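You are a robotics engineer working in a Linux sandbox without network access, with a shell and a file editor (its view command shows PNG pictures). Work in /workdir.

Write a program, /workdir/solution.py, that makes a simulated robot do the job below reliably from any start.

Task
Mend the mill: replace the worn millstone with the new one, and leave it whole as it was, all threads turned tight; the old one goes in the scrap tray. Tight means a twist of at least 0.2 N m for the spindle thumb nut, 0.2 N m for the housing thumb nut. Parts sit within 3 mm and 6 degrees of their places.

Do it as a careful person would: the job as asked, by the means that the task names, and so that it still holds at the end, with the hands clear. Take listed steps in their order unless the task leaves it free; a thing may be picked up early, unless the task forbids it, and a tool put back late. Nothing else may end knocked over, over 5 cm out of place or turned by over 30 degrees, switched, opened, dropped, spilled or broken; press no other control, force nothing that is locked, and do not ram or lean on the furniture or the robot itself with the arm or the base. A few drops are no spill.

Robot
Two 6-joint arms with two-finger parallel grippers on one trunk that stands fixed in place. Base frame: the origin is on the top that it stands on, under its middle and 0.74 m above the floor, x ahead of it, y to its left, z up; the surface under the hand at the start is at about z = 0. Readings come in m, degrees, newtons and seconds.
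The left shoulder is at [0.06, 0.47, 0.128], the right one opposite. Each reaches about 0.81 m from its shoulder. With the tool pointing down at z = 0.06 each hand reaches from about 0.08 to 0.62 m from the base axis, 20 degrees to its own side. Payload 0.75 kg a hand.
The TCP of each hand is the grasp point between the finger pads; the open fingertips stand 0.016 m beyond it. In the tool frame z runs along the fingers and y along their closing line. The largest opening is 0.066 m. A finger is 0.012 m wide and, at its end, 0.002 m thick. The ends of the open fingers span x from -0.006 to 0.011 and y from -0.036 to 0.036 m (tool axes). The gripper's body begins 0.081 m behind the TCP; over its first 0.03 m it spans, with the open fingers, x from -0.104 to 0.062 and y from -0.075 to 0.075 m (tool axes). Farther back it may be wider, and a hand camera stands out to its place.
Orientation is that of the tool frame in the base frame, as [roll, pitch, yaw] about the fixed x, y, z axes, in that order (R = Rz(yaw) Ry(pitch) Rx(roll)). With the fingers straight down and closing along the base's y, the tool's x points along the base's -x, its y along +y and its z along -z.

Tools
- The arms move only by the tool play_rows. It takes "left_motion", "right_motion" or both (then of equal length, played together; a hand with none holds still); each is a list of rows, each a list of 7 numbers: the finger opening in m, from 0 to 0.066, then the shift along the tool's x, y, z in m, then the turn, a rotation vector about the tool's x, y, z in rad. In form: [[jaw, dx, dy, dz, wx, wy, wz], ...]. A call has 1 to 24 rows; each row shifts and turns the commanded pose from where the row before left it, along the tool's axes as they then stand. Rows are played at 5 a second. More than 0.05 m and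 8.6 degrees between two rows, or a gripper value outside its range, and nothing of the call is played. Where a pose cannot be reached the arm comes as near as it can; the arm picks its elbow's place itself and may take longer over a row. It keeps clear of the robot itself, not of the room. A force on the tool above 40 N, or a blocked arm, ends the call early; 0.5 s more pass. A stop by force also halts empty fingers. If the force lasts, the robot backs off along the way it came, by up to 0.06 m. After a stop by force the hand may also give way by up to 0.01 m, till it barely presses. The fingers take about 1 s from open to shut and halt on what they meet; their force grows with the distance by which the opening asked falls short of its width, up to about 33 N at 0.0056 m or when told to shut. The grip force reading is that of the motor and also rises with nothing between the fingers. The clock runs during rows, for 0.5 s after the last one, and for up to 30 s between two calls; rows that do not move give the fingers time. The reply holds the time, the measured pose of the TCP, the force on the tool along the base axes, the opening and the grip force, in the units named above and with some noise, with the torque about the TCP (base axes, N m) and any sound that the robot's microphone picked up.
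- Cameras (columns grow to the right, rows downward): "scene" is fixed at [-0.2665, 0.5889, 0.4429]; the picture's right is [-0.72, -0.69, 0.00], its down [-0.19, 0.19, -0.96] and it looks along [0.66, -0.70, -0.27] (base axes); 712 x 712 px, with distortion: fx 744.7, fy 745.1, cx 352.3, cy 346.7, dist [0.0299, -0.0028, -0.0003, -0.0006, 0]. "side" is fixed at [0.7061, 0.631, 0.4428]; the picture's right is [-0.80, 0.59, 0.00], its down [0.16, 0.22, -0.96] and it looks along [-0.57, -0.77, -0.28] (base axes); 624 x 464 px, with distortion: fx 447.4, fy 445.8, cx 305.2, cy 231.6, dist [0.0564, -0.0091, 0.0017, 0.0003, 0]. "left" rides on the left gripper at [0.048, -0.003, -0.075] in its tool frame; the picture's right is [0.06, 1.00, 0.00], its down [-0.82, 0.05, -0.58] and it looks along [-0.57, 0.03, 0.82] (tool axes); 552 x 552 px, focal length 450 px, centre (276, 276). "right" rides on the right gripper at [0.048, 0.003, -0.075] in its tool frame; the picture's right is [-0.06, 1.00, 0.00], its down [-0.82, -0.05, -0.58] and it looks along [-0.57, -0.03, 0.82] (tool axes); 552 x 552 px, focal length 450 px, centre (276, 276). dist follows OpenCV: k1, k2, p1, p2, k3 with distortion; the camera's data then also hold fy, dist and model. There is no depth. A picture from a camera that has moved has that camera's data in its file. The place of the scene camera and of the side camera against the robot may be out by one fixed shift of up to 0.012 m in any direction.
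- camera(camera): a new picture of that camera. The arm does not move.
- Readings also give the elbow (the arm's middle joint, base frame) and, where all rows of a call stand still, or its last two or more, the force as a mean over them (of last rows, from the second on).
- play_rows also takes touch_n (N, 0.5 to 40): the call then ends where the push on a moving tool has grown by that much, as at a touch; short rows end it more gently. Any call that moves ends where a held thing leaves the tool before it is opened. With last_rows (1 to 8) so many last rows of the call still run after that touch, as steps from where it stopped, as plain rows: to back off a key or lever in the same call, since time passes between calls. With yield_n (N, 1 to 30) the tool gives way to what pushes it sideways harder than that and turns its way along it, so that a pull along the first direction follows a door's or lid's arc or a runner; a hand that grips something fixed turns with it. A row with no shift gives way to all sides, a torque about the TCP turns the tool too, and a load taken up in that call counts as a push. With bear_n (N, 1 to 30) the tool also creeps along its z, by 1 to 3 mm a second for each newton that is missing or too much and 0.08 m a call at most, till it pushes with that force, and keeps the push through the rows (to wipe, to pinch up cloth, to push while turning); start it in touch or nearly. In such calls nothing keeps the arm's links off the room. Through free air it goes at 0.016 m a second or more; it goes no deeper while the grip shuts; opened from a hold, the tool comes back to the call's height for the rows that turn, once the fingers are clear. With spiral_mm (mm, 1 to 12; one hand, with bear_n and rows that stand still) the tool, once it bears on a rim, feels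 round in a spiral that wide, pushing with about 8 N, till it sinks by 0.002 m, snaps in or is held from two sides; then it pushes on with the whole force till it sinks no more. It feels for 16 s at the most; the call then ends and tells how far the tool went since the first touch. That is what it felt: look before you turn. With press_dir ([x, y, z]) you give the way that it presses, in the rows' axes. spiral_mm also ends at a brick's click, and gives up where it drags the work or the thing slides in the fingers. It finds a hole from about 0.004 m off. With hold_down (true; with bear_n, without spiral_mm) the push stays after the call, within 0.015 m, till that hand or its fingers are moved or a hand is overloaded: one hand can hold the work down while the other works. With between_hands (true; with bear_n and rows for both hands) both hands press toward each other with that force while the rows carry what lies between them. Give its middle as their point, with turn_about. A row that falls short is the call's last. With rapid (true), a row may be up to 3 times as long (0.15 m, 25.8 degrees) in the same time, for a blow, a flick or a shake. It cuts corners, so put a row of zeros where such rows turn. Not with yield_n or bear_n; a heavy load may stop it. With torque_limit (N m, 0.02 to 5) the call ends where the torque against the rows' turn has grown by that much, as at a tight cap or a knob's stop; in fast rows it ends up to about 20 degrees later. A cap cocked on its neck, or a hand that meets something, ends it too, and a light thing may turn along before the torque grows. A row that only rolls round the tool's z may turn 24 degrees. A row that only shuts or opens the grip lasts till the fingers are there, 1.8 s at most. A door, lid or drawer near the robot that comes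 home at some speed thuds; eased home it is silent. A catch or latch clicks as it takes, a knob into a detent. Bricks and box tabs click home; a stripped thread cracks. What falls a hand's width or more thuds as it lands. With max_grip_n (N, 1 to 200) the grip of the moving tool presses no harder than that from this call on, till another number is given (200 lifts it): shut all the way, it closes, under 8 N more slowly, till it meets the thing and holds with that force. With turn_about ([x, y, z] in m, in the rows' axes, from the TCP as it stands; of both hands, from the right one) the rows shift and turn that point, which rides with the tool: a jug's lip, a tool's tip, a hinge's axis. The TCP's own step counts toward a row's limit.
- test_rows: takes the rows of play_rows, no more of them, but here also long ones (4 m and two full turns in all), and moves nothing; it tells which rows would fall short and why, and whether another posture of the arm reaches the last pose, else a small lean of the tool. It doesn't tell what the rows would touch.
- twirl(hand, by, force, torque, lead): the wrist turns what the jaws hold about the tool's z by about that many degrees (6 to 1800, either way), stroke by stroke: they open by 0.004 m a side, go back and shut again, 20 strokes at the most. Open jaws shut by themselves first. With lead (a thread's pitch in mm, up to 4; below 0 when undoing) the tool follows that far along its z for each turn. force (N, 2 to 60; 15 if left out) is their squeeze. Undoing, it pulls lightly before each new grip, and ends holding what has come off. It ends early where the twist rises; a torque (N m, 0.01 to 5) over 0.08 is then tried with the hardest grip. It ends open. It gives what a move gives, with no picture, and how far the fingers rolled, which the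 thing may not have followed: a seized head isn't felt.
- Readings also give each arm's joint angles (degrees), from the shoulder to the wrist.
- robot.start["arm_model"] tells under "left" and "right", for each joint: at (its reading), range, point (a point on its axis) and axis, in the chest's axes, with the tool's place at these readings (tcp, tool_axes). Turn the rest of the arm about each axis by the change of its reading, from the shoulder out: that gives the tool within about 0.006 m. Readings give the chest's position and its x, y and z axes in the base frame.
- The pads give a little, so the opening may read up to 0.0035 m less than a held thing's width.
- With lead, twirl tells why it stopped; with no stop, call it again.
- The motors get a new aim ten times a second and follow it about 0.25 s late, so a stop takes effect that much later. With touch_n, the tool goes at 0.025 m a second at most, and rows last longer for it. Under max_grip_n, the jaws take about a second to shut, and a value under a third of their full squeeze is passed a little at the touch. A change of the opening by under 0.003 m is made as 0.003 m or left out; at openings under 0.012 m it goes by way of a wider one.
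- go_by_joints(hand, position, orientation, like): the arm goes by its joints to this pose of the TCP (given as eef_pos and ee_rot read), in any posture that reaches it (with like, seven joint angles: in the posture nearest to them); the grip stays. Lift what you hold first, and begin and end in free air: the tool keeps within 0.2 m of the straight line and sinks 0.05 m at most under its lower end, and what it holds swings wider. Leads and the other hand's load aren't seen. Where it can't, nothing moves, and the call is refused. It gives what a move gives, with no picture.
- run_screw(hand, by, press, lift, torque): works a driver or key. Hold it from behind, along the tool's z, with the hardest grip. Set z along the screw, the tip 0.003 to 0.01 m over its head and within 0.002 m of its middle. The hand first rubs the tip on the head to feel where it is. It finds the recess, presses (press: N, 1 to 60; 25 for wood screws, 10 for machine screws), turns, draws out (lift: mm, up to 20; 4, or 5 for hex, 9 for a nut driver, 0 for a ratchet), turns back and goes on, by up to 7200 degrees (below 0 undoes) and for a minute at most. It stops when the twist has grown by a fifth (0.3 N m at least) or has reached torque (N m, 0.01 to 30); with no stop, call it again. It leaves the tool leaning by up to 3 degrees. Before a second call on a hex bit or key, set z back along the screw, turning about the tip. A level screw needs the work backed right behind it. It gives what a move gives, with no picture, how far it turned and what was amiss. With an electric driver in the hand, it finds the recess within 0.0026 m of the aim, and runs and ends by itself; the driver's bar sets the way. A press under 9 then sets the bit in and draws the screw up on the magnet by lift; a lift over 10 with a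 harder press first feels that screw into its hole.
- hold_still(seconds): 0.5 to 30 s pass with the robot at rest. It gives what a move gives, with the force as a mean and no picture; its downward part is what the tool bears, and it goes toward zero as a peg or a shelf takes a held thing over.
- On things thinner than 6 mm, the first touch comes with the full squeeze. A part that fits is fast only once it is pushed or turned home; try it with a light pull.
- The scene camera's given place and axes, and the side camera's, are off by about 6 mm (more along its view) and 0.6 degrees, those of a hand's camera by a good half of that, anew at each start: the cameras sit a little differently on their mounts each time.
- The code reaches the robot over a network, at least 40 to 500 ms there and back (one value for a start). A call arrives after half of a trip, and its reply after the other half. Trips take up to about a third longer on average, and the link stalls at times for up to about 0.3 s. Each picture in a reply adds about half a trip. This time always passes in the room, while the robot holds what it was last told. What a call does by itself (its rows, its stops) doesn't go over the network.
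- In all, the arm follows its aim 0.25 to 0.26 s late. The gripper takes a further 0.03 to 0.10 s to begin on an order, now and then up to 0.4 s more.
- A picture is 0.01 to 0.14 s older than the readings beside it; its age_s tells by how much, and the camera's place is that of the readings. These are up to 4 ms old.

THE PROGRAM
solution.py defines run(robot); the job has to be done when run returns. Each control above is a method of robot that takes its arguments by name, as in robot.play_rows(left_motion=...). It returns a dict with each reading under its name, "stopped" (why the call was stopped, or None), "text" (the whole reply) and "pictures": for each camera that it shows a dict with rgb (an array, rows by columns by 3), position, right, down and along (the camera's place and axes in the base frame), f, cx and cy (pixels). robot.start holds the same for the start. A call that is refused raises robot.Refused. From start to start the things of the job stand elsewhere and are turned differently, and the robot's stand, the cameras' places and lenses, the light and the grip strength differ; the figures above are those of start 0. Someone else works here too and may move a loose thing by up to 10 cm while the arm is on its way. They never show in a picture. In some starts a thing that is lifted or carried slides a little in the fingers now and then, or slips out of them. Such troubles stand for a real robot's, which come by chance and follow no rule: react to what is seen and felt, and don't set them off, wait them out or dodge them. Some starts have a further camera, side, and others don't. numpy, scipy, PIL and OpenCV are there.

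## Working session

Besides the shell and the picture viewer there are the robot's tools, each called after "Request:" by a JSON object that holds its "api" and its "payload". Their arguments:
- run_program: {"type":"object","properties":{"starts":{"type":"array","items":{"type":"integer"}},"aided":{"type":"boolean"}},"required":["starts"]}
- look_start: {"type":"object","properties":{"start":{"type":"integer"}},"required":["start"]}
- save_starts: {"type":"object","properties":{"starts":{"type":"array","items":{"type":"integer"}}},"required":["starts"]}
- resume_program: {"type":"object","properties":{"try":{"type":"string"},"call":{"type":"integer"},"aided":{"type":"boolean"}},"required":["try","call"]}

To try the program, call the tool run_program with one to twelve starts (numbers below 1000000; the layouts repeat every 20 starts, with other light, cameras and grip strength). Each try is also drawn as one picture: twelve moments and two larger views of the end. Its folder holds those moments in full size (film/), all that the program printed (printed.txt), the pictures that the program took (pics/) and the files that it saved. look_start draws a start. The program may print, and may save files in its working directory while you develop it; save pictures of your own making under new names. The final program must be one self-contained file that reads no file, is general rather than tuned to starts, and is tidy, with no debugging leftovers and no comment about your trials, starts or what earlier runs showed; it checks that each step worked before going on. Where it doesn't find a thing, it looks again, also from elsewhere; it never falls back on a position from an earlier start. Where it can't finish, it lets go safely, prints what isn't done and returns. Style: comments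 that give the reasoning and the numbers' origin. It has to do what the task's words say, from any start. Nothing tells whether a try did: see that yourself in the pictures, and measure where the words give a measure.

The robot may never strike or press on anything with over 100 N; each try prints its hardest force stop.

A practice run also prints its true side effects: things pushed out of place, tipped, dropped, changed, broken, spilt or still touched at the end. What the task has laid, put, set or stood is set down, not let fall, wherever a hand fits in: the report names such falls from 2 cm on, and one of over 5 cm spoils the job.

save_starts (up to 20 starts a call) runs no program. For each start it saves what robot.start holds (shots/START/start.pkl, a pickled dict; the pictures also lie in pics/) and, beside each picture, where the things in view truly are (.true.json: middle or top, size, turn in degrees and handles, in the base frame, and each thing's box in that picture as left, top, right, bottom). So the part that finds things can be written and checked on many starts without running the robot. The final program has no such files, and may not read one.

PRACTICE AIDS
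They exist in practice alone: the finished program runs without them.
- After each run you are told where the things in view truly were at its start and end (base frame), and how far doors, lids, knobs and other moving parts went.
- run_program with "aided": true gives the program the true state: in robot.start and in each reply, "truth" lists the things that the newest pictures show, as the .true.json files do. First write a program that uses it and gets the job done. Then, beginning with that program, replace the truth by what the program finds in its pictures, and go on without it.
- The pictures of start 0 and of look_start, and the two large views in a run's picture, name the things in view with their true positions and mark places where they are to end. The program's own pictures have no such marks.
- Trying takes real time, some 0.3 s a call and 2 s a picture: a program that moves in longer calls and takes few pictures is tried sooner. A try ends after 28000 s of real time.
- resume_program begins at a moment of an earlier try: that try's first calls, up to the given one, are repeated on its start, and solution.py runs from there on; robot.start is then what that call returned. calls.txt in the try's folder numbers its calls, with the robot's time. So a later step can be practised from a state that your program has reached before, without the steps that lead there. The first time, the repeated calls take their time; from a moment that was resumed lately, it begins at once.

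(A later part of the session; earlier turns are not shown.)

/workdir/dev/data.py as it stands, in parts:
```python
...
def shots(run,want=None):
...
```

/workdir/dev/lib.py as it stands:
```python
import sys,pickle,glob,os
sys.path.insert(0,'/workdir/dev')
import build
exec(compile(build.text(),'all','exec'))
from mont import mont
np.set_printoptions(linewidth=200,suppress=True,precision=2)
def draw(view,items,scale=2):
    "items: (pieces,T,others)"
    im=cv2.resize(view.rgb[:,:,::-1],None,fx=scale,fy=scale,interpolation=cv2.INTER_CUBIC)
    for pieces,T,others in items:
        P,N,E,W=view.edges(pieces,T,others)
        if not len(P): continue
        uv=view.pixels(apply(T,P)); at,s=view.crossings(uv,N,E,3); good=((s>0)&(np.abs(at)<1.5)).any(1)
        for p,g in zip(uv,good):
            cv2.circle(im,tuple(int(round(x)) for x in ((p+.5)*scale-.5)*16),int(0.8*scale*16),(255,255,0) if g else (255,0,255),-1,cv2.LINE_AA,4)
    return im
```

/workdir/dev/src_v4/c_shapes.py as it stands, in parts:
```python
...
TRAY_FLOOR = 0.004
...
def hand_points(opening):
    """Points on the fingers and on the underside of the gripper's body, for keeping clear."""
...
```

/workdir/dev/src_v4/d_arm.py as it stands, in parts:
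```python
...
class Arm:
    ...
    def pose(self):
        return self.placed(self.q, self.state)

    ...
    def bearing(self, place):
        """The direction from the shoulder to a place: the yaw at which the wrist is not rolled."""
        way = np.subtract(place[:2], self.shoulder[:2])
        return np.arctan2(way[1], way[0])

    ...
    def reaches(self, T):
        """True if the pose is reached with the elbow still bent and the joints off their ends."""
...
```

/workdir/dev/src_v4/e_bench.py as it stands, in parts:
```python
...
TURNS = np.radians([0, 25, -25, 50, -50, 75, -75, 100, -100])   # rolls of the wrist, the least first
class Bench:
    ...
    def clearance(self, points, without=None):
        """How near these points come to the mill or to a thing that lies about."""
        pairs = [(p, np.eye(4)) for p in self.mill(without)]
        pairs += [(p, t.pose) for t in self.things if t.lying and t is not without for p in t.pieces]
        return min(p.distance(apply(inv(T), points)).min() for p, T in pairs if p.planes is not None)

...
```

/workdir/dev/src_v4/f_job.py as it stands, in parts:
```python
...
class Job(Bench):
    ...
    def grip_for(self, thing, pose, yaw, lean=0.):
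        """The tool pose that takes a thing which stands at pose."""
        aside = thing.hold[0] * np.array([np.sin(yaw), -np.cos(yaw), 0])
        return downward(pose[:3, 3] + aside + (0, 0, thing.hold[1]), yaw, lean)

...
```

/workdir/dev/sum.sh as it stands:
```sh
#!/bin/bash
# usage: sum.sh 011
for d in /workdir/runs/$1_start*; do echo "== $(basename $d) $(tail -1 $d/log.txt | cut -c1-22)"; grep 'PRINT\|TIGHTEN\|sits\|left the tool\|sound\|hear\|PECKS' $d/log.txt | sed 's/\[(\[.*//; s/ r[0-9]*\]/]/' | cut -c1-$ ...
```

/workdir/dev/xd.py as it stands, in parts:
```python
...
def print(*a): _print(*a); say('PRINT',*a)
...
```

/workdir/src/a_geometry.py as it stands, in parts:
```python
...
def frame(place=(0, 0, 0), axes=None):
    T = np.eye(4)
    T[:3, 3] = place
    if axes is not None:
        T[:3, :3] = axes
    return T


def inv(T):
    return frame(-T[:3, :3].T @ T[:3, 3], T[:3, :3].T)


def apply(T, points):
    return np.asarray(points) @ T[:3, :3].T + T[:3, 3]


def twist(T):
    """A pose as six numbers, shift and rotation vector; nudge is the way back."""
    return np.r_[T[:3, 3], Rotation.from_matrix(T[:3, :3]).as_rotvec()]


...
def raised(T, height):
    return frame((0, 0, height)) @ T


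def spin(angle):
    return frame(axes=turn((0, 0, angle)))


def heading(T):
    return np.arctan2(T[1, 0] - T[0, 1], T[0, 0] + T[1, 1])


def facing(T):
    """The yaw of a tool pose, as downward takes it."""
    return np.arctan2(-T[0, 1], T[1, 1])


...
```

Request:
{"api": "run_program", "payload": {"starts": [101,100,106,108,109,110,66,67,68,69,70,71], "aided": true}}

```text
start 101: the program ran to its end; ended at 932 s after 507 calls; force stops 0; side effects: none; picture: runs/014_start101/film.png
truly, at the start (base frame, m): new millstone middle [0.178, 0.249, 0.024], turned -13.0 degrees; stone housing middle [0.315, 0.065, 0.13], turned -90.0 degrees; mill funnel middle [0.315, 0.065, 0.185], turned -90.0 degrees; spindle thumb nut middle [0.315, 0.065, 0.132], turned -90.0 degrees; housing thumb nut middle [0.315, 0.141, 0.115], turned -90.0 degrees; flour mill base middle [0.304, 0.065, 0.075], turned -90.0 degrees; mill work board middle [0.325, 0.065, 0.007], turned -90.0 degrees; scrap tray middle [0.385, -0.165, 0.028], turned -90.0 degrees
truly, at the end (base frame, m): new millstone middle [0.315, 0.064, 0.113], turned -11.0 degrees; stone housing middle [0.316, 0.064, 0.13], turned -90.0 degrees; mill funnel middle [0.316, 0.064, 0.185], turned -99.0 degrees; spindle thumb nut middle [0.315, 0.065, 0.132], turned -117.0 degrees; housing thumb nut middle [0.315, 0.141, 0.115], turned -139.0 degrees; worn millstone middle [0.384, -0.166, 0.028], turned -111.0 degrees; scrap tray middle [0.385, -0.165, 0.028], turned -90.0 degrees; flour mill base middle [0.304, 0.065, 0.075], turned -90.0 degrees
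The mill is mended.

start 100: the program ran to its end; ended at 650 s after 348 calls; force stops 0; side effects: none; picture: runs/014_start100/film.png
truly, at the start (base frame, m): new millstone middle [0.179, 0.191, 0.024], turned -160.0 degrees; stone housing middle [0.315, 0.065, 0.13], turned -90.0 degrees; mill funnel middle [0.315, 0.065, 0.185], turned -90.0 degrees; spindle thumb nut middle [0.315, 0.065, 0.132], turned -90.0 degrees; housing thumb nut middle [0.315, 0.141, 0.115], turned -90.0 degrees; housing thumb nut middle [0.315, -0.011, 0.115], turned -90.0 degrees; scrap tray top [0.385, -0.165, 0.018], turned -90.0 degrees; flour mill base middle [0.304, 0.065, 0.075], turned -90.0 degrees; mill work board middle [0.325, 0.065, 0.007], turned -90.0 degrees; scrap tray middle [0.385, -0.165, 0.028], turned -90.0 degrees
truly, at the end (base frame, m): new millstone middle [0.315, 0.064, 0.113], turned -150.0 degrees; stone housing middle [0.346, 0.253, 0.045], turned 180.0 degrees; mill funnel middle [0.415, 0.444, 0.05], turned -28.0 degrees; spindle thumb nut middle [0.273, 0.25, 0.032], turned -142.0 degrees; housing thumb nut middle [0.293, 0.455, 0.024], turned -54.0 degrees; housing thumb nut middle [0.446, -0.326, 0.024], turned -147.0 degrees; worn millstone middle [0.386, -0.165, 0.028], turned -116.0 degrees; scrap tray top [0.385, -0.165, 0.018], turned -90.0 degrees; scrap tray middle [0.385, -0.165, 0.028], turned -90.0 degrees; flour mill base middle [0.304, 0.065, 0.075], turned -90.0 degrees
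Trouble: the spindle nut slipped out of the fingers.
Trouble: the worn stone has to be gripped anew.
Trouble: the worn stone slipped out of the fingers.
Trouble: no hand can get at the spindle nut.
Trouble: no hand can get at the spindle nut.
Trouble: no hand can get at the spindle nut.
Trouble: no hand can get at the spindle nut.
Trouble: no hand can get at the spindle nut.
Trouble: no hand can get at the spindle nut.
Not done: put on the spindle nut; put on the housing; put on the right housing nut; put on the left housing nut; put on the funnel

start 106: the program ran to its end; ended at 1010 s after 521 calls; force stops 0; side effects: none; picture: runs/014_start106/film.png
truly, at the start (base frame, m): new millstone middle [0.187, 0.218, 0.024], turned -104.0 degrees; stone housing middle [0.315, 0.065, 0.13], turned -90.0 degrees; mill funnel middle [0.315, 0.065, 0.185], turned -90.0 degrees; spindle thumb nut middle [0.315, 0.065, 0.132], turned -90.0 degrees; housing thumb nut middle [0.315, 0.141, 0.115], turned -90.0 degrees; housing thumb nut middle [0.315, -0.011, 0.115], turned -90.0 degrees; scrap tray top [0.385, -0.165, 0.018], turned -90.0 degrees; flour mill base middle [0.304, 0.065, 0.075], turned -90.0 degrees; mill work board middle [0.325, 0.065, 0.007], turned -90.0 degrees; scrap tray middle [0.385, -0.165, 0.028], turned -90.0 degrees
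truly, at the end (base frame, m): new millstone middle [0.316, 0.064, 0.113], turned -99.0 degrees; stone housing middle [0.315, 0.064, 0.13], turned -90.0 degrees; mill funnel middle [0.316, 0.064, 0.185], turned -77.0 degrees; spindle thumb nut middle [0.315, 0.065, 0.132], turned -118.0 degrees; housing thumb nut middle [0.315, 0.141, 0.115], turned -118.0 degrees; housing thumb nut middle [0.315, -0.011, 0.115], turned -137.0 degrees; worn millstone middle [0.384, -0.164, 0.028], turned -111.0 degrees; scrap tray top [0.385, -0.165, 0.018], turned -90.0 degrees; scrap tray middle [0.385, -0.165, 0.028], turned -90.0 degrees; flour mill base middle [0.304, 0.065, 0.075], turned -90.0 degrees
Trouble: the worn stone has to be gripped anew.
Trouble: the right housing nut is not where it was.
The mill is mended.

start 108: the program ran to its end; ended at 1914 s after 532 calls; force stops 0; side effects: none; picture: runs/014_start108/film.png
truly, at the start (base frame, m): new millstone middle [0.231, 0.247, 0.024], turned 178.0 degrees; stone housing middle [0.315, -0.035, 0.13], turned -90.0 degrees; mill funnel middle [0.315, -0.035, 0.185], turned -90.0 degrees; spindle thumb nut middle [0.315, -0.035, 0.132], turned -90.0 degrees; housing thumb nut middle [0.315, 0.041, 0.115], turned -90.0 degrees; housing thumb nut middle [0.315, -0.111, 0.115], turned -90.0 degrees; worn millstone middle [0.315, -0.035, 0.113], turned -90.0 degrees; scrap tray top [0.385, -0.265, 0.018], turned -90.0 degrees; scrap tray middle [0.385, -0.265, 0.028], turned -90.0 degrees
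truly, at the end (base frame, m): new millstone middle [0.315, -0.036, 0.113], turned 167.0 degrees; stone housing middle [0.127, -0.272, 0.039], turned -49.0 degrees; mill funnel middle [0.287, -0.415, 0.05], turned -110.0 degrees; spindle thumb nut middle [0.315, -0.035, 0.132], turned -121.0 degrees; housing thumb nut middle [0.447, 0.354, 0.024], turned -66.0 degrees; housing thumb nut middle [0.447, -0.426, 0.024], turned -160.0 degrees; worn millstone middle [0.404, -0.266, 0.028], turned -119.0 degrees; scrap tray top [0.386, -0.265, 0.018], turned -90.0 degrees; scrap tray middle [0.386, -0.265, 0.028], turned -90.0 degrees
Trouble: the housing is not where it was.
Trouble: the housing is not where it was.
Trouble: the housing cannot be found.
Trouble: the housing cannot be found.
Trouble: the housing cannot be found.
Trouble: the housing cannot be found.
Not done: put on the housing; put on the right housing nut; put on the left housing nut; put on the funnel

start 109: the program ran to its end; ended at 928 s after 460 calls; force stops 0; side effects: none; picture: runs/014_start109/film.png
truly, at the start (base frame, m): new millstone middle [0.249, 0.216, 0.024], turned 149.0 degrees; stone housing middle [0.315, 0.065, 0.13], turned -90.0 degrees; mill funnel middle [0.315, 0.065, 0.185], turned -90.0 degrees; spindle thumb nut middle [0.315, 0.065, 0.132], turned -90.0 degrees; housing thumb nut middle [0.315, 0.141, 0.115], turned -90.0 degrees; housing thumb nut middle [0.315, -0.011, 0.115], turned -90.0 degrees; worn millstone middle [0.315, 0.065, 0.113], turned -90.0 degrees; scrap tray top [0.385, -0.165, 0.018], turned -90.0 degrees; flour mill base middle [0.304, 0.065, 0.075], turned -90.0 degrees; mill work board middle [0.325, 0.065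, 0.007], turned -90.0 degrees; scrap tray middle [0.385, -0.165, 0.028], turned -90.0 degrees
truly, at the end (base frame, m): new millstone middle [0.315, 0.064, 0.113], turned -165.0 degrees; stone housing middle [0.315, 0.064, 0.13], turned -90.0 degrees; mill funnel middle [0.315, 0.064, 0.185], turned -77.0 degrees; spindle thumb nut middle [0.315, 0.065, 0.132], turned -117.0 degrees; housing thumb nut middle [0.315, 0.141, 0.115], turned -147.0 degrees; housing thumb nut middle [0.315, -0.011, 0.115], turned -131.0 degrees; worn millstone middle [0.386, -0.164, 0.028], turned -111.0 degrees; scrap tray top [0.385, -0.165, 0.018], turned -90.0 degrees; scrap tray middle [0.385, -0.165, 0.028], turned -90.0 degrees; flour mill base middle [0.304, 0.065, 0.075], turned -90.0 degrees
Trouble: the mill is not where it was.
The mill is mended.

start 110: the program ran to its end; ended at 1091 s after 498 calls; force stops 0; side effects: none; picture: runs/014_start110/film.png
truly, at the start (base frame, m): new millstone middle [0.251, 0.243, 0.024], turned -135.0 degrees; stone housing middle [0.315, -0.035, 0.13], turned -90.0 degrees; mill funnel middle [0.315, -0.035, 0.185], turned -90.0 degrees; housing thumb nut middle [0.315, 0.041, 0.115], turned -90.0 degrees; housing thumb nut middle [0.315, -0.111, 0.115], turned -90.0 degrees; scrap tray top [0.385, -0.265, 0.018], turned -90.0 degrees; scrap tray middle [0.385, -0.265, 0.028], turned -90.0 degrees
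truly, at the end (base frame, m): new millstone middle [0.315, -0.036, 0.113], turned -150.0 degrees; stone housing middle [0.314, -0.035, 0.13], turned -90.0 degrees; mill funnel middle [0.315, -0.034, 0.185], turned -88.0 degrees; spindle thumb nut middle [0.315, -0.035, 0.132], turned -120.0 degrees; housing thumb nut middle [0.315, 0.041, 0.115], turned -133.0 degrees; housing thumb nut middle [0.315, -0.111, 0.115], turned -136.0 degrees; worn millstone middle [0.384, -0.265, 0.028], turned -118.0 degrees; scrap tray top [0.385, -0.265, 0.018], turned -90.0 degrees; scrap tray middle [0.385, -0.265, 0.028], turned -90.0 degrees
The mill is mended.

start 66: the program ran to its end; ended at 1046 s after 490 calls; force stops 0; side effects: none; picture: runs/014_start66/film.png
truly, at the start (base frame, m): new millstone middle [0.187, 0.218, 0.024], turned -104.0 degrees; stone housing middle [0.315, 0.065, 0.13], turned -90.0 degrees; mill funnel middle [0.315, 0.065, 0.185], turned -90.0 degrees; spindle thumb nut middle [0.315, 0.065, 0.132], turned -90.0 degrees; housing thumb nut middle [0.315, 0.141, 0.115], turned -90.0 degrees; housing thumb nut middle [0.315, -0.011, 0.115], turned -90.0 degrees; scrap tray top [0.385, -0.165, 0.018], turned -90.0 degrees; flour mill base middle [0.304, 0.065, 0.075], turned -90.0 degrees; mill work board middle [0.325, 0.065, 0.007], turned -90.0 degrees; scrap tray middle [0.385, -0.165, 0.028], turned -90.0 degrees
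truly, at the end (base frame, m): new millstone middle [0.315, 0.065, 0.113], turned -100.0 degrees; stone housing middle [0.315, 0.065, 0.13], turned -90.0 degrees; mill funnel middle [0.316, 0.065, 0.185], turned -74.0 degrees; spindle thumb nut middle [0.315, 0.065, 0.132], turned -118.0 degrees; housing thumb nut middle [0.315, 0.141, 0.115], turned -121.0 degrees; housing thumb nut middle [0.315, -0.011, 0.115], turned -133.0 degrees; worn millstone middle [0.385, -0.164, 0.028], turned -111.0 degrees; scrap tray top [0.385, -0.165, 0.018], turned -90.0 degrees; scrap tray middle [0.385, -0.165, 0.028], turned -90.0 degrees; flour mill base middle [0.304, 0.065, 0.075], turned -90.0 degrees
Trouble: the housing is not where it was.
The mill is mended.

start 67: the program ran to its end; ended at 1022 s after 477 calls; force stops 0; side effects: none; picture: runs/014_start67/film.png
truly, at the start (base frame, m): new millstone middle [0.247, 0.263, 0.024], turned -138.0 degrees; stone housing middle [0.315, -0.035, 0.13], turned -90.0 degrees; mill funnel middle [0.315, -0.035, 0.185], turned -90.0 degrees; spindle thumb nut middle [0.315, -0.035, 0.132], turned -90.0 degrees; housing thumb nut middle [0.315, 0.041, 0.115], turned -90.0 degrees; housing thumb nut middle [0.315, -0.111, 0.115], turned -90.0 degrees; worn millstone middle [0.315, -0.035, 0.113], turned -90.0 degrees; scrap tray top [0.385, -0.265, 0.018], turned -90.0 degrees; scrap tray middle [0.385, -0.265, 0.028], turned -90.0 degrees
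truly, at the end (base frame, m): new millstone middle [0.315, -0.036, 0.113], turned -153.0 degrees; stone housing middle [0.315, -0.036, 0.13], turned -90.0 degrees; mill funnel middle [0.316, -0.035, 0.185], turned -87.0 degrees; spindle thumb nut middle [0.315, -0.035, 0.132], turned -119.0 degrees; housing thumb nut middle [0.315, 0.041, 0.115], turned -148.0 degrees; housing thumb nut middle [0.315, -0.111, 0.115], turned -153.0 degrees; worn millstone middle [0.385, -0.265, 0.028], turned -117.0 degrees; scrap tray top [0.385, -0.265, 0.018], turned -90.0 degrees; scrap tray middle [0.385, -0.265, 0.028], turned -90.0 degrees
The mill is mended.

start 68: the program ran to its end; ended at 943 s after 479 calls; force stops 0; side effects: none; picture: runs/014_start68/film.png
truly, at the start (base frame, m): new millstone middle [0.231, 0.247, 0.024], turned 178.0 degrees; stone housing middle [0.315, -0.035, 0.13], turned -90.0 degrees; mill funnel middle [0.315, -0.035, 0.185], turned -90.0 degrees; spindle thumb nut middle [0.315, -0.035, 0.132], turned -90.0 degrees; housing thumb nut middle [0.315, 0.041, 0.115], turned -90.0 degrees; housing thumb nut middle [0.315, -0.111, 0.115], turned -90.0 degrees; scrap tray top [0.385, -0.265, 0.018], turned -90.0 degrees; flour mill base middle [0.303, -0.035, 0.075], turned -90.0 degrees; mill work board middle [0.325, -0.035, 0.007], turned -90.0 degrees; scrap tray middle [0.385, -0.265, 0.028], turned -90.0 degrees
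truly, at the end (base frame, m): new millstone middle [0.316, -0.036, 0.113], turned 168.0 degrees; stone housing middle [0.315, -0.035, 0.13], turned -90.0 degrees; mill funnel middle [0.315, -0.036, 0.185], turned -92.0 degrees; spindle thumb nut middle [0.315, -0.035, 0.132], turned -120.0 degrees; housing thumb nut middle [0.315, 0.041, 0.115], turned -129.0 degrees; housing thumb nut middle [0.315, -0.111, 0.115], turned -139.0 degrees; worn millstone middle [0.384, -0.266, 0.028], turned -117.0 degrees; scrap tray top [0.385, -0.265, 0.018], turned -90.0 degrees; scrap tray middle [0.385, -0.265, 0.028], turned -90.0 degrees
Trouble: the spindle nut is not where it was.
The mill is mended.

start 69: the program ran to its end; ended at 987 s after 516 calls; force stops 0; side effects: none; picture: runs/014_start69/film.png
truly, at the start (base frame, m): new millstone middle [0.249, 0.216, 0.024], turned 149.0 degrees; stone housing middle [0.315, 0.065, 0.13], turned -90.0 degrees; mill funnel middle [0.315, 0.065, 0.185], turned -90.0 degrees; spindle thumb nut middle [0.315, 0.065, 0.132], turned -90.0 degrees; housing thumb nut middle [0.315, 0.141, 0.115], turned -90.0 degrees; housing thumb nut middle [0.315, -0.011, 0.115], turned -90.0 degrees; scrap tray top [0.385, -0.165, 0.018], turned -90.0 degrees; flour mill base middle [0.304, 0.065, 0.075], turned -90.0 degrees; mill work board middle [0.325, 0.065, 0.007], turned -90.0 degrees; scrap tray middle [0.385, -0.165, 0.028], turned -90.0 degrees
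truly, at the end (base frame, m): new millstone middle [0.314, 0.065, 0.113], turned 144.0 degrees; stone housing middle [0.314, 0.065, 0.13], turned -90.0 degrees; mill funnel middle [0.314, 0.065, 0.185], turned -75.0 degrees; spindle thumb nut middle [0.315, 0.065, 0.132], turned -119.0 degrees; housing thumb nut middle [0.315, 0.141, 0.115], turned -138.0 degrees; housing thumb nut middle [0.315, -0.011, 0.115], turned -139.0 degrees; worn millstone middle [0.385, -0.166, 0.028], turned -111.0 degrees; scrap tray top [0.385, -0.165, 0.018], turned -90.0 degrees; scrap tray middle [0.385, -0.165, 0.028], turned -90.0 degrees; flour mill base middle [0.303, 0.065, 0.075], turned -90.0 degrees
The mill is mended.

start 70: the program ran to its end; ended at 978 s after 490 calls; force stops 0; side effects: none; picture: runs/014_start70/film.png
truly, at the start (base frame, m): new millstone middle [0.251, 0.243, 0.024], turned -135.0 degrees; stone housing middle [0.315, -0.035, 0.13], turned -90.0 degrees; mill funnel middle [0.315, -0.035, 0.185], turned -90.0 degrees; spindle thumb nut middle [0.315, -0.035, 0.132], turned -90.0 degrees; housing thumb nut middle [0.315, 0.041, 0.115], turned -90.0 degrees; housing thumb nut middle [0.315, -0.111, 0.115], turned -90.0 degrees; scrap tray top [0.385, -0.265, 0.018], turned -90.0 degrees; flour mill base middle [0.303, -0.035, 0.075], turned -90.0 degrees; mill work board middle [0.325, -0.035, 0.007], turned -90.0 degrees; scrap tray middle [0.385, -0.265, 0.028], turned -90.0 degrees
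truly, at the end (base frame, m): new millstone middle [0.315, -0.036, 0.113], turned -151.0 degrees; stone housing middle [0.315, -0.034, 0.13], turned -90.0 degrees; mill funnel middle [0.315, -0.034, 0.185], turned -90.0 degrees; spindle thumb nut middle [0.315, -0.035, 0.132], turned -124.0 degrees; housing thumb nut middle [0.315, 0.041, 0.115], turned -131.0 degrees; housing thumb nut middle [0.315, -0.111, 0.115], turned -133.0 degrees; worn millstone middle [0.384, -0.265, 0.028], turned -118.0 degrees; scrap tray top [0.385, -0.265, 0.018], turned -90.0 degrees; scrap tray middle [0.385, -0.265, 0.028], turned -90.0 degrees
The mill is mended.

start 71: the program ran to its end; ended at 1079 s after 542 calls; force stops 0; side effects: none; picture: runs/014_start71/film.png
truly, at the start (base frame, m): new millstone middle [0.208, 0.234, 0.024], turned 91.0 degrees; stone housing middle [0.315, 0.065, 0.13], turned -90.0 degrees; mill funnel middle [0.315, 0.065, 0.185], turned -90.0 degrees; spindle thumb nut middle [0.315, 0.065, 0.132], turned -90.0 degrees; housing thumb nut middle [0.315, 0.141, 0.115], turned -90.0 degrees; housing thumb nut middle [0.315, -0.011, 0.115], turned -90.0 degrees; flour mill base middle [0.304, 0.065, 0.075], turned -90.0 degrees; mill work board middle [0.325, 0.065, 0.007], turned -90.0 degrees; scrap tray middle [0.385, -0.165, 0.028], turned -90.0 degrees
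truly, at the end (base frame, m): new millstone middle [0.315, 0.064, 0.113], turned 90.0 degrees; stone housing middle [0.315, 0.064, 0.13], turned -90.0 degrees; mill funnel middle [0.315, 0.064, 0.185], turned -105.0 degrees; spindle thumb nut middle [0.315, 0.065, 0.132], turned -122.0 degrees; housing thumb nut middle [0.315, 0.141, 0.115], turned -137.0 degrees; housing thumb nut middle [0.315, -0.011, 0.115], turned -122.0 degrees; worn millstone middle [0.384, -0.165, 0.028], turned -112.0 degrees; scrap tray middle [0.385, -0.165, 0.028], turned -90.0 degrees; flour mill base middle [0.304, 0.065, 0.075], turned -90.0 degrees
Trouble: the worn stone has to be gripped anew.
The mill is mended.
```

```bash
cd /workdir && ls runs | tail -13 | tr '\n' ' ' && dev/sum.sh 014 120 | grep -v 'TIGHTEN\|sits .* True'
```

```text
013_start111 014_start100 014_start101 014_start106 014_start108 014_start109 014_start110 014_start66 014_start67 014_start68 014_start69 014_start70 014_start71 == 014_start100 [348 650s r1212] PRINT
[145 340s] play_rows {} | heard: thud / stopped in row 12 (left hand): the held thing left the tool; the commanded pose 
[145 340s] PRINT Trouble: the spindle nut slipped out of the fingers.
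[191 415s] PRINT Trouble: the worn stone has to be gripped anew.
[218 455s] play_rows {} | stopped in row 9 (right hand): the held thing left the tool; the commanded pose is now the mea
[218 455s] PRINT Trouble: the worn stone slipped out of the fingers.
[274 538s] PRINT Trouble: no hand can get at the spindle nut.
[291 561s] PRINT Trouble: no hand can get at the spindle nut.
[305 583s] PRINT Trouble: no hand can get at the spindle nut.
[319 604s] PRINT Trouble: no hand can get at the spindle nut.
[333 626s] PRINT Trouble: no hand can get at the spindle nut.
[347 647s] PRINT Trouble: no hand can get at the spindle nut.
[348 650s] PRINT Not done: put on the spindle nut; put on the housing; put on the right housing nut; put on the left hou
== 014_start101 [507 932s r2156] PRINT
[507 932s] PRINT The mill is mended.
== 014_start106 [521 1009s r2227] PRIN
[176 405s] PRINT Trouble: the worn stone has to be gripped anew.
[325 660s] PRINT Trouble: the right housing nut is not where it was.
[521 1009s] PRINT The mill is mended.
== 014_start108 [532 1914s r3535] PRIN
[262 567s] PRINT Trouble: the housing is not where it was.
[288 677s] PRINT Trouble: the housing is not where it was.
[351 978s] PRINT Trouble: the housing cannot be found.
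[411 1274s] PRINT Trouble: the housing cannot be found.
[471 1594s] PRINT Trouble: the housing cannot be found.
[531 1907s] PRINT Trouble: the housing cannot be found.
[532 1914s] PRINT Not done: put on the housing; put on the right housing nut; put on the left housing nut; put on the fu
== 014_start109 [460 928s r2061] PRINT
[437 886s] PRINT Trouble: the mill is not where it was.
[460 928s] PRINT The mill is mended.
== 014_start110 [498 1091s r2416] PRIN
[498 1091s] PRINT The mill is mended.
== 014_start66 [490 1046s r2288] PRIN
[262 602s] PRINT Trouble: the housing is not where it was.
[490 1046s] PRINT The mill is mended.
== 014_start67 [477 1022s r2231] PRIN
[477 1022s] PRINT The mill is mended.
== 014_start68 [479 943s r2137] PRINT
[199 440s] PRINT Trouble: the spindle nut is not where it was.
[479 943s] PRINT The mill is mended.
== 014_start69 [516 986s r2318] PRINT
[516 986s] PRINT The mill is mended.
== 014_start70 [490 978s r2242] PRINT
[490 978s] PRINT The mill is mended.
== 014_start71 [542 1079s r2378] PRIN
[172 417s] PRINT Trouble: the worn stone has to be gripped anew.
[542 1079s] PRINT The mill is mended.
```

```bash
cd /workdir/runs && grep -n 'STEP 6' -A32 014_start106/log.txt | cut -c1-230
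```

```text
176:[156 369s r833] STEP 6 scrap ['worn stone']
177-[156 369s r834] choose worn stone right 64 0.3
178-[157 372s r838] go l [-26. 375. 220.] err [-0.5 -0.3 -2.   0.6  0.6  0.2] F [-4.4, 0.2, -4.1] 0.0421   
179-[158 377s r842] go r [  0.   0. 179.] err [ 2.7  0.2 -0.3 -0.1  0.  -0.3] F [-7.1, -14.5, -4.5] 0.066   
180-[159 377s r844] look r True 0.93 290 [-0.2 -0.3  0.1  0.2 -0.1  0.2]
181-[160 379s r846] go r [  0.   0. 149.] err [ 2.5  1.9 -3.9 -0.2  0.   0.1] F [8.4, 15.5, 2.2] 0.066   
182-[161 379s r848] look r True 0.94 390 [ 0.1  0.  -0.  -0.   0.  -0.1]
183-[162 380s r849] go r [  0.   0. 144.] err [ 1.1  0.9 -1.4 -0.1  0.   0. ] F [8.7, 15.5, 2.4] 0.066   
184-[163 383s r852] go r [  0.   0. 123.] err [ 0.3 -0.3 -1.5 -0.1 -0.  -0. ] F [9.6, 13.9, 1.4] 0.066 T  
185-[164 384s r856] grip r 0 0.0552 32.7 [-0.3 -0.1  0.   0.2 -0.1  0. ]
186-[165 386s r861] go r [  0.  -0. 129.] err [-0.8 -0.2 -1.4 -0.2  0.2 -0. ] F [1.4, 1.1, -4.4] 0.0552 L vs seat [-0.8 -0.5  5.6] 
187-[166 389s r869] go r [  0.  -0. 162.] err [-0.9 -1.9 -4.8 -0.4  0.1 -0.1] F [-5.2, -10.1, -7.0] 0.0552 L vs seat [-0.8 -2.3 35.2] 
188-[167 389s r871] look r True 0.87 106 [-0.2 -0.   0.   0.   0.   0. ] worn stone 1.0 [-0.5 -0.1  0.4  0.5 -0.3 -0.2] at [ -0.7  -1.8 138. ] tilt [-0.5  0.2] [([0.314, 0.063, 0.148], -90.0, 0)]
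189-[169 396s r881] go r [ -90. -390.   78.] err [-1.4  1.  -1.6 -0.1  0.   0.6] F [0.2, 1.1, 2.9] 0.0552   
190-[170 396s r883] look r False 1.0 25 [ 0.1  0.  -0.  -0.1  0.1 -0. ] worn stone 0.95 [-0.2  0.1  0.3 -0.1 -0.1  0.1] at [ -91.2 -388.8   57.1] tilt [ 0.1 -0. ] [([0.223, -0.325, 0.067], -113.0, 1)]
191-[171 398s r885] go r [ -91. -391.   61.] err [ 0.1 -0.8 -0.1 -0.1 -0.  -0.3] F [-0.4, 1.9, 2.9] 0.0552   
192-[172 401s r891] play_rows {'touch_n': 12} | stopped in row 13 (right hand): the force on the tool changed by as much as was asked; the commanded pose now lies on the row's line, as far along as the tool got
193-[172 401s r891] go r [ -91. -391.   30.] err [0.9 0.2 2.9 0.4 0.1 0.1] F [1.5, 5.2, -1.7] 0.0552 T  stopped in row 13 (right hand): the force on the tool change
194-[173 402s r897] go r [ -91. -391.   30.] err [ 0.5 -0.4  2.6 -0.2 -0.2 -0.1] F [-1.8, -2.2, 13.6] 0.0552 L  
195-[174 403s r903] grip r 0.066 0.0651 0.0 [-2.4  2.7 -0.   0.2  0.1  0.6]
196-[175 405s r907] go r [ -92. -388.   78.] err [-1.7 -2.2  0.5 -0.7  0.4 -0.5] F [0.5, 0.3, -4.5] 0.066   
197-[176 405s r908] look r False 1.0 30 [ 0.  0. -0. -0.  0. -0.]
198-[176 405s r908] sight worn stone [ -89.7 -390.7   14. ] -23.8 0.98 [([0.224, -0.326, 0.024], -114.0, 0)]
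199-[176 405s r908] PRINT Trouble: the worn stone has to be gripped anew.
200-[177 407s r909] grip l 0.054099999999999995 0.0541 0.1 [ 0.2  0.4  0.1  0.1 -0.  -0. ]
201-[178 408s r911] go l [-26. 375. 263.] err [-1.8  0.2 -3.1  0.2  0.6  0.1] F [-4.8, 0.2, -4.6] 0.0541   
202-[179 409s r912] grip r 0.066 0.066 0.0 [ 0.  -0.   0.1 -0.  -0.  -0. ]
203-[180 411s r914] go r [ -94. -391.  123.] err [-0.7 -1.3  0.7 -0.1 -0.1 -0.2] F [-0.7, -1.3, -3.8] 0.066   
204-[181 413s r917] go r [ -28. -501.  220.] err [-1.1 -0.1 -3.3 -0.3  0.9  0.4] F [-5.5, 0.1, -4.2] 0.066   
205-[182 416s r920] go l [-69. 107. 260.] err [-1.4 -0.2  0.3  0.3 -0.3 -0.4] F [-2.6, 4.7, -4.3] 0.066   
206-[183 416s r921] look l True 0.92 176 [-0.1 -0.2 -0.5  0.  -0.   0.1]
207-[184 419s r924] go l [-128.  245.  260.] err [-3.   0.4  1.1 -0.4 -0.4 -0.7] F [0.6, -5.2, 4.0] 0.066   
208-[185 419s r925] look l True 0.89 166 [-0.3  0.5  0.8 -0.1 -0.  -0.1]
```

```bash
cd /workdir/dev && export OMP_NUM_THREADS=1 && cat > t24.py <<'E'
from data import *
for run,calls in (('014_start106',[159,167,189]),):
  for n,B,v,T in shots(run,calls):
    a=B.arms[1]; t=B.worn; fl=raised(B.tray.pose,TRAY_FLOOR)
    print(n,'tray',B.tray.pose[:3,3],np.degrees(heading(B.tray.pose)),np.degrees(heading(B.board)))
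    held=t.pose if t.holder else inv(B.grip_for(t,t.pose,np.radians(64),0.3))@t.pose
    print(np.round(twist(held)*1e3,1))
    un=a.bearing(fl[:3,3])-facing(fl@inv(held))
    for ang in un+TURNS:
        tool=fl@spin(ang)@inv(held); out=frame(apply(spin(a.bearing(tool[:3,3])),(0,0,0.04+t.entry)))
        print('  ',round(np.degrees(facing(tool))),round(B.clearance(apply(tool,hand_points(t.opening)),t)*1e3,1),a.reaches(tool),a.reaches(out@tool))
E
python3 t24.py; grep -h 'search scrap\|sight scrap' ../runs/014_start{106,100,71,66,69,109,101}/log.txt | cut -c1-150
```

```text
159 tray [ 0.09 -0.24  0.01] -86.65055433171182 0.0
[    5.9     0.     19.1  1525.2 -2440.9  -230.5]
   40 2.3 True True
   65 2.3 True True
   15 0.1 True True
   90 2.3 True True
   -10 0.0 True True
   115 2.3 True True
   -35 2.3 True True
   140 2.3 True True
   -60 2.3 True True
167 tray [ 0.09 -0.24  0.01] -86.65055433171182 0.0
[    4.8    -0.1    18.2  1530.8 -2448.7  -235.4]
   40 0.8 True True
   65 0.8 True True
   15 -0.1 True True
   90 0.8 True True
   -10 -0.1 True True
   115 0.8 True True
   -35 0.8 True True
   140 0.8 True True
   -60 0.8 True True
[6 13s r34] search scrap tray None [([0.385, -0.165, 0.028], -90.0, 0)]
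[8 17s r39] search scrap tray None [([0.385, -0.165, 0.028], -90.0, 0)]
[15 30s r61] search scrap tray [  93.3 -238.4   14.   -86.7    0. ] [([0.385, -0.165, 0.028], -90.0, 0)]
[17 34s r66] sight scrap tray [  84.2 -241.2   14. ] -89.9 0.34 [([0.385, -0.165, 0.028], -90.0, 0)]
[17 34s r67] search scrap tray [  93.3 -238.4   14.   -86.7    0. ] [([0.385, -0.165, 0.028], -90.0, 0)]
[185 419s r926] sight scrap tray [  82.1 -243.8   13.7] -90.0 0.46 [([0.385, -0.165, 0.028], -90.0, 0)]
[185 419s r927] search scrap tray [  93.3 -238.4   14.   -86.7    0. ] [([0.385, -0.165, 0.028], -90.0, 0)]
[194 433s r949] sight scrap tray [  83.9 -240.3   14. ] -89.7 0.35 [([0.385, -0.165, 0.028], -90.0, 0)]
[194 433s r950] search scrap tray [  69.5 -231.1   16.8    0.4    0. ] [([0.385, -0.165, 0.028], -90.0, 0)]
[206 452s r980] sight scrap tray [  69.6 -230.    16.3] -0.0 0.85 [([0.385, -0.165, 0.028], -90.0, 0)]
[334 675s r1432] sight scrap tray [  73.  -235.3   16. ] -1.9 0.0 [([0.385, -0.165, 0.028], -90.0, 0)]
[334 675s r1432] search scrap tray [  69.6 -230.    16.3   -0.     0. ] [([0.385, -0.165, 0.028], -90.0, 0)]
[343 690s r1453] sight scrap tray [  70.3 -231.1   15.2] 0.3 0.83 [([0.385, -0.165, 0.028], -90.0, 0)]
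[6 13s r32] search scrap tray None [([0.385, -0.165, 0.028], -90.0, 0)]
[8 17s r38] search scrap tray None [([0.385, -0.165, 0.028], -90.0, 0)]
[15 30s r61] search scrap tray [  80.7 -230.4   14.3   -0.2    0. ] [([0.385, -0.165, 0.028], -90.0, 0)]
[17 34s r67] sight scrap tray [  70.9 -230.5   13.4] 0.3 0.8 [([0.385, -0.165, 0.028], -90.0, 0)]
[153 350s r748] sight scrap tray [  72.3 -233.4   13.6] -0.3 0.88 [([0.385, -0.165, 0.028], -90.0, 0)]
[162 365s r771] sight scrap tray [  70.5 -229.9   13.6] 0.1 0.79 [([0.385, -0.165, 0.028], -90.0, 0)]
[198 425s r877] sight scrap tray [  72.2 -233.4   13.6] -0.3 0.86 [([0.385, -0.165, 0.028], -90.0, 0)]
[207 439s r897] sight scrap tray [  70.5 -230.3   13.4] 0.2 0.81 [([0.385, -0.165, 0.028], -90.0, 0)]
[225 466s r936] sight scrap tray [  72.  -233.4   13.5] -0.4 0.89 [([0.385, -0.165, 0.028], -90.0, 0)]
[234 480s r958] sight scrap tray [  70.7 -230.4   13.5] 0.2 0.79 [([0.385, -0.165, 0.028], -90.0, 0)]
[246 495s r987] sight scrap tray [  69.4 -230.5   15. ] 0.3 0.96 [([0.385, -0.165, 0.028], -90.0, 0)]
[282 548s r1071] sight scrap tray [  71.5 -231.5   14.1] -0.1 0.87 [([0.385, -0.165, 0.028], -90.0, 0)]
[291 561s r1092] sight scrap tray [  70.1 -230.2   13.9] 0.3 0.79 [([0.385, -0.165, 0.028], -90.0, 0)]
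[296 569s r1103] sight scrap tray [  71.4 -231.1   14.1] -0.1 0.89 [([0.385, -0.165, 0.028], -90.0, 0)]
[305 583s r1122] sight scrap tray [  69.8 -230.2   14. ] 0.2 0.78 [([0.385, -0.165, 0.028], -90.0, 0)]
[310 591s r1132] sight scrap tray [  71.2 -231.1   14.2] -0.1 0.84 [([0.385, -0.165, 0.028], -90.0, 0)]
[319 604s r1150] sight scrap tray [  70.1 -230.    14. ] 0.3 0.8 [([0.385, -0.165, 0.028], -90.0, 0)]
[324 612s r1160] sight scrap tray [  71.2 -231.    14.1] -0.0 0.86 [([0.385, -0.165, 0.028], -90.0, 0)]
[333 626s r1179] sight scrap tray [  69.8 -229.8   14. ] 0.3 0.8 [([0.385, -0.165, 0.028], -90.0, 0)]
[338 633s r1189] sight scrap tray [  71.3 -230.7   14.1] 0.0 0.89 [([0.385, -0.165, 0.028], -90.0, 0)]
[347 647s r1209] sight scrap tray [  70.4 -229.9   14. ] 0.2 0.82 [([0.385, -0.165, 0.028], -90.0, 0)]
[6 14s r30] search scrap tray None [([0.385, -0.165, 0.028], -90.0, 0)]
[8 18s r36] search scrap tray None [([0.385, -0.165, 0.028], -90.0, 0)]
[15 34s r68] search scrap tray None [([0.385, -0.165, 0.028], -90.0, 0)]
[17 37s r76] search scrap tray [  71.7 -229.    14.4    0.1    0. ] [([0.385, -0.165, 0.028], -90.0, 0)]
[164 404s r879] sight scrap tray [  70.8 -229.1   15.1] 0.5 0.94 [([0.385, -0.165, 0.028], -90.0, 0)]
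[181 432s r933] sight scrap tray [  71.4 -231.5   14.6] -0.3 0.84 [([0.385, -0.165, 0.028], -90.0, 0)]
[190 447s r952] sight scrap tray [  71.3 -229.7   14.8] 0.0 0.83 [([0.385, -0.165, 0.028], -90.0, 0)]
[202 465s r985] sight scrap tray [  70.3 -230.2   16. ] 0.1 0.94 [([0.385, -0.165, 0.028], -90.0, 0)]
[6 14s r33] search scrap tray None [([0.385, -0.165, 0.028], -90.0, 0)]
[8 18s r38] search scrap tray None [([0.385, -0.165, 0.028], -90.0, 0)]
[15 32s r60] search scrap tray None [([0.385, -0.165, 0.028], -90.0, 0)]
[17 35s r66] search scrap tray [  70.4 -230.3   14.3    0.3    0. ] [([0.385, -0.165, 0.028], -90.0, 0)]
[166 412s r886] sight scrap tray [  70.2 -229.2   15.1] 0.7 0.88 [([0.385, -0.165, 0.028], -90.0, 0)]
[270 616s r1318] sight scrap tray [  70.9 -230.9   14.4] -0.1 0.84 [([0.385, -0.165, 0.028], -90.0, 0)]
[279 644s r1348] sight scrap tray [  70.5 -229.6   15.2] 0.2 0.81 [([0.385, -0.165, 0.028], -90.0, 0)]
[6 13s r29] search scrap tray None [([0.385, -0.165, 0.028], -90.0, 0)]
[8 16s r34] search scrap tray None [([0.385, -0.165, 0.028], -90.0, 0)]
[15 29s r62] search scrap tray None [([0.385, -0.165, 0.028], -90.0, 0)]
[17 32s r69] search scrap tray [  71.  -229.6   14.     0.2    0. ] [([0.385, -0.165, 0.028], -90.0, 0)]
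[168 393s r866] sight scrap tray [  70.1 -229.8   15.3] 0.1 0.95 [([0.385, -0.165, 0.028], -90.0, 0)]
[6 13s r28] search scrap tray None [([0.385, -0.165, 0.028], -90.0, 0)]
[8 16s r33] search scrap tray None [([0.385, -0.165, 0.028], -90.0, 0)]
[15 29s r59] search scrap tray [  81.4 -228.1   14.1    3.6    0. ] [([0.385, -0.165, 0.028], -90.0, 0)]
[17 32s r64] sight scrap tray [  71.2 -229.9   14.1] 0.2 0.79 [([0.385, -0.165, 0.028], -90.0, 0)]
[165 392s r843] sight scrap tray [  70.5 -229.1   14.4] 1.2 0.8 [([0.385, -0.165, 0.028], -90.0, 0)]
[446 903s r2018] sight scrap tray [  71.9 -229.5   14.5] 0.2 0.77 [([0.385, -0.165, 0.028], -90.0, 0)]
[6 13s r30] search scrap tray None [([0.385, -0.165, 0.028], -90.0, 0)]
[8 16s r36] search scrap tray None [([0.385, -0.165, 0.028], -90.0, 0)]
[15 30s r67] search scrap tray None [([0.385, -0.165, 0.028], -90.0, 0)]
[17 34s r75] search scrap tray [  70.2 -228.    14.3    0.     0. ] [([0.385, -0.165, 0.028], -90.0, 0)]
[164 371s r807] sight scrap tray [  72.5 -229.    15.6] 0.0 0.96 [([0.385, -0.165, 0.028], -90.0, 0)]
```

```bash
cd /workdir/runs && grep -h 'housing \|PRINT' 014_start108/log.txt | grep -v 'nut' | sed -n '1,34p' | cut -c1-200; echo; grep -B14 'not where' 014_start109/log.txt | cut -c1-220; for s in 66 68 106; do grep -B1 'not where' 014_start$s/log.txt | cut -c1-200; done
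```

```text
[100 240s r526] choose housing right 0 0
[110 258s r559] look r False 0.0 0 [ 0. -0. -0.  0. -0. -0.] housing 0.95 [-0.4 -0.   0.2 -0.1 -0.   0.1] at [ -1.2  -2.5 125.8] tilt [0.4 0.6] [([0.314, -0.037, 0.157], -90.0, 1)]
[112 264s r571] look r False 0.0 0 [ 0.2 -0.1 -0.   0.2 -0.1 -0. ] housing 0.91 [-0.2 -0.   0.   0.1 -0.2 -0.1] at [ -89.  -220.3   58. ] tilt [-0.5 -0. ] [([0.227, -0.256, 0.09], -90.0, 0)]
[117 274s r589] sight housing [ -97.2 -220.4   13.5] 5.9 0.99 [([0.218, -0.256, 0.045], -84.0, 0)]
[260 563s r1266] choose housing right 6 0
[262 567s r1271] sight housing [ -88.  -226.7   13.5] 6.1 0.0 [([0.127, -0.272, 0.039], -49.0, 7)]
[262 567s r1271] PRINT Trouble: the housing is not where it was.
[271 582s r1300] search housing None [([0.127, -0.272, 0.039], -49.0, 7)]
[273 595s r1321] search housing None [([0.127, -0.272, 0.039], -49.0, 7)]
[278 610s r1350] search housing None [([0.127, -0.272, 0.039], -49.0, 7)]
[280 626s r1372] search housing None [([0.127, -0.272, 0.039], -49.0, 7)]
[282 635s r1393] search housing None [([0.127, -0.272, 0.039], -49.0, 7)]
[284 649s r1420] search housing None [([0.127, -0.272, 0.039], -49.0, 7)]
[286 664s r1445] search housing [-183.  -232.7    0.    43.6    0. ] [([0.127, -0.272, 0.039], -49.0, 7)]
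[286 664s r1445] choose housing right 44 0
[288 677s r1458] sight housing [-181.4 -232.8    0.1] 43.9 0.28 [([0.127, -0.272, 0.039], -49.0, 7)]
[288 677s r1458] PRINT Trouble: the housing is not where it was.
[295 689s r1486] search housing None [([0.127, -0.272, 0.039], -49.0, 7)]
[297 704s r1508] search housing None [([0.127, -0.272, 0.039], -49.0, 7)]
[302 719s r1537] search housing None [([0.127, -0.272, 0.039], -49.0, 7)]
[304 734s r1558] search housing None [([0.127, -0.272, 0.039], -49.0, 7)]
[306 743s r1579] search housing None [([0.127, -0.272, 0.039], -49.0, 7)]
[308 757s r1605] search housing None [([0.127, -0.272, 0.039], -49.0, 7)]
[310 771s r1628] search housing None [([0.127, -0.272, 0.039], -49.0, 7)]
[312 784s r1651] search housing None [([0.127, -0.272, 0.039], -49.0, 7)]
[314 797s r1670] search housing None [([0.127, -0.272, 0.039], -49.0, 7)]
[316 805s r1682] search housing None [([0.127, -0.272, 0.039], -49.0, 7)]
[318 813s r1698] search housing None [([0.127, -0.272, 0.039], -49.0, 7)]
[321 827s r1725] search housing None [([0.127, -0.272, 0.039], -49.0, 7)]
[323 842s r1745] search housing None [([0.127, -0.272, 0.039], -49.0, 7)]
[325 850s r1765] search housing None [([0.127, -0.272, 0.039], -49.0, 7)]
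[327 864s r1782] search housing None [([0.127, -0.272, 0.039], -49.0, 7)]
[330 873s r1803] search housing None [([0.127, -0.272, 0.039], -49.0, 7)]
[332 887s r1826] search housing None [([0.127, -0.272, 0.039], -49.0, 7)]

[426 870s r1964] go l [ 98. 332. 142.] err [-1.3 -0.9 -0.1 -0.2 -0.4  0.5] F [-5.0, -0.5, 0.2] 0.0341   
[427 870s r1965] look l False 0.0 0 [-0.1  0.1  0.3  0.   0.2 -0. ]
[427 870s r1965] sight funnel [ 98.6 381.   13.4] 56.4 0.91 [([0.414, 0.445, 0.05], -34.0, 0)]
[428 872s r1967] go l [ 95. 333. 111.] err [-1.7  1.1 -0.9  0.1  0.2  0.2] F [-0.2, -0.4, 2.7] 0.0201   
[429 872s r1968] look l False 0.0 0 [-0.  0.  0.  0.  0. -0.]
[429 872s r1968] sight funnel [ 98.4 381.2  13.2] 56.4 0.91 [([0.414, 0.445, 0.05], -34.0, 0)]
[430 873s r1969] go l [ 95. 333. 106.] err [-0.3  0.7 -0.4  0.1  0.1  0.2] F [0.6, -0.3, 2.8] 0.0201   
[431 876s r1972] go l [ 95. 333.  84.] err [-0.2  0.2  0.   0.1  0.2 -0.2] F [0.7, -0.2, 2.6] 0.0201 T  
[432 877s r1974] grip l 0 0.0022 33.4 [-0.9 -0.5 -2.8 -0.3 -0.1  0.1]
[433 879s r1976] go l [ 94. 333.  88.] err [-0.9  0.1  0.   0.1  0.2  0. ] F [0.5, 0.9, -4.9] 0.0022 L  
[434 880s r1978] go l [ 94. 333.  94.] err [-1.4  0.2 -0.6  0.1  0.3  0. ] F [0.6, -0.5, -4.6] 0.0019 L  
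[435 880s r1979] look l False 0.0 0 [-0.  0.  0.  0.  0. -0.] funnel 0.84 [ 6.6  0.3 -5.6 -0.5 -1.2 -0. ] at [ 89.2 381.7  28.3] tilt [-1.  -0.2] [([0.405, 0.445, 0.063], -24.0, 2)]
[436 886s r1988] go l [-37. -32. 263.] err [-0.7  0.9  0.   0.1  0.2 -0.3] F [-4.5, 9.7, -5.7] 0.0019  vs seat [-0.8  0.8 47.9] 
[437 886s r1990] look l False 1.0 51 [-0.  0.  0.  0.  0. -0.] funnel 0.81 [-0.1 -0.2 -0.2  0.2 -0.5  0.2] at [ -1.    0.6 197.2] tilt [0.1 0.4] [([0.315, 0.065, 0.232], -78.0, 2)]
[437 886s r1990] PRINT Trouble: the mill is not where it was.
[262 602s r1290] sight housing [ 51.2 176.9  13.2] 45.3 0.0 [([0.293, 0.251, 0.045], -44.0, 0)]
[262 602s r1290] PRINT Trouble: the housing is not where it was.
[199 440s r938] sight spindle nut [  82.5 -340.3   14. ] 151.4 0.0 [([0.434, -0.372, 0.023], -152.0, 0)]
[199 440s r938] PRINT Trouble: the spindle nut is not where it was.
[325 660s r1414] sight right housing nut [ 122.3 -394.5   14. ] 157.3 0.0 [([0.285, 0.45, 0.024], -50.0, 0), ([0.37, -0.277, 0.024], -146.0, 0)]
[325 660s r1414] PRINT Trouble: the right housing nut is not where it was.
```

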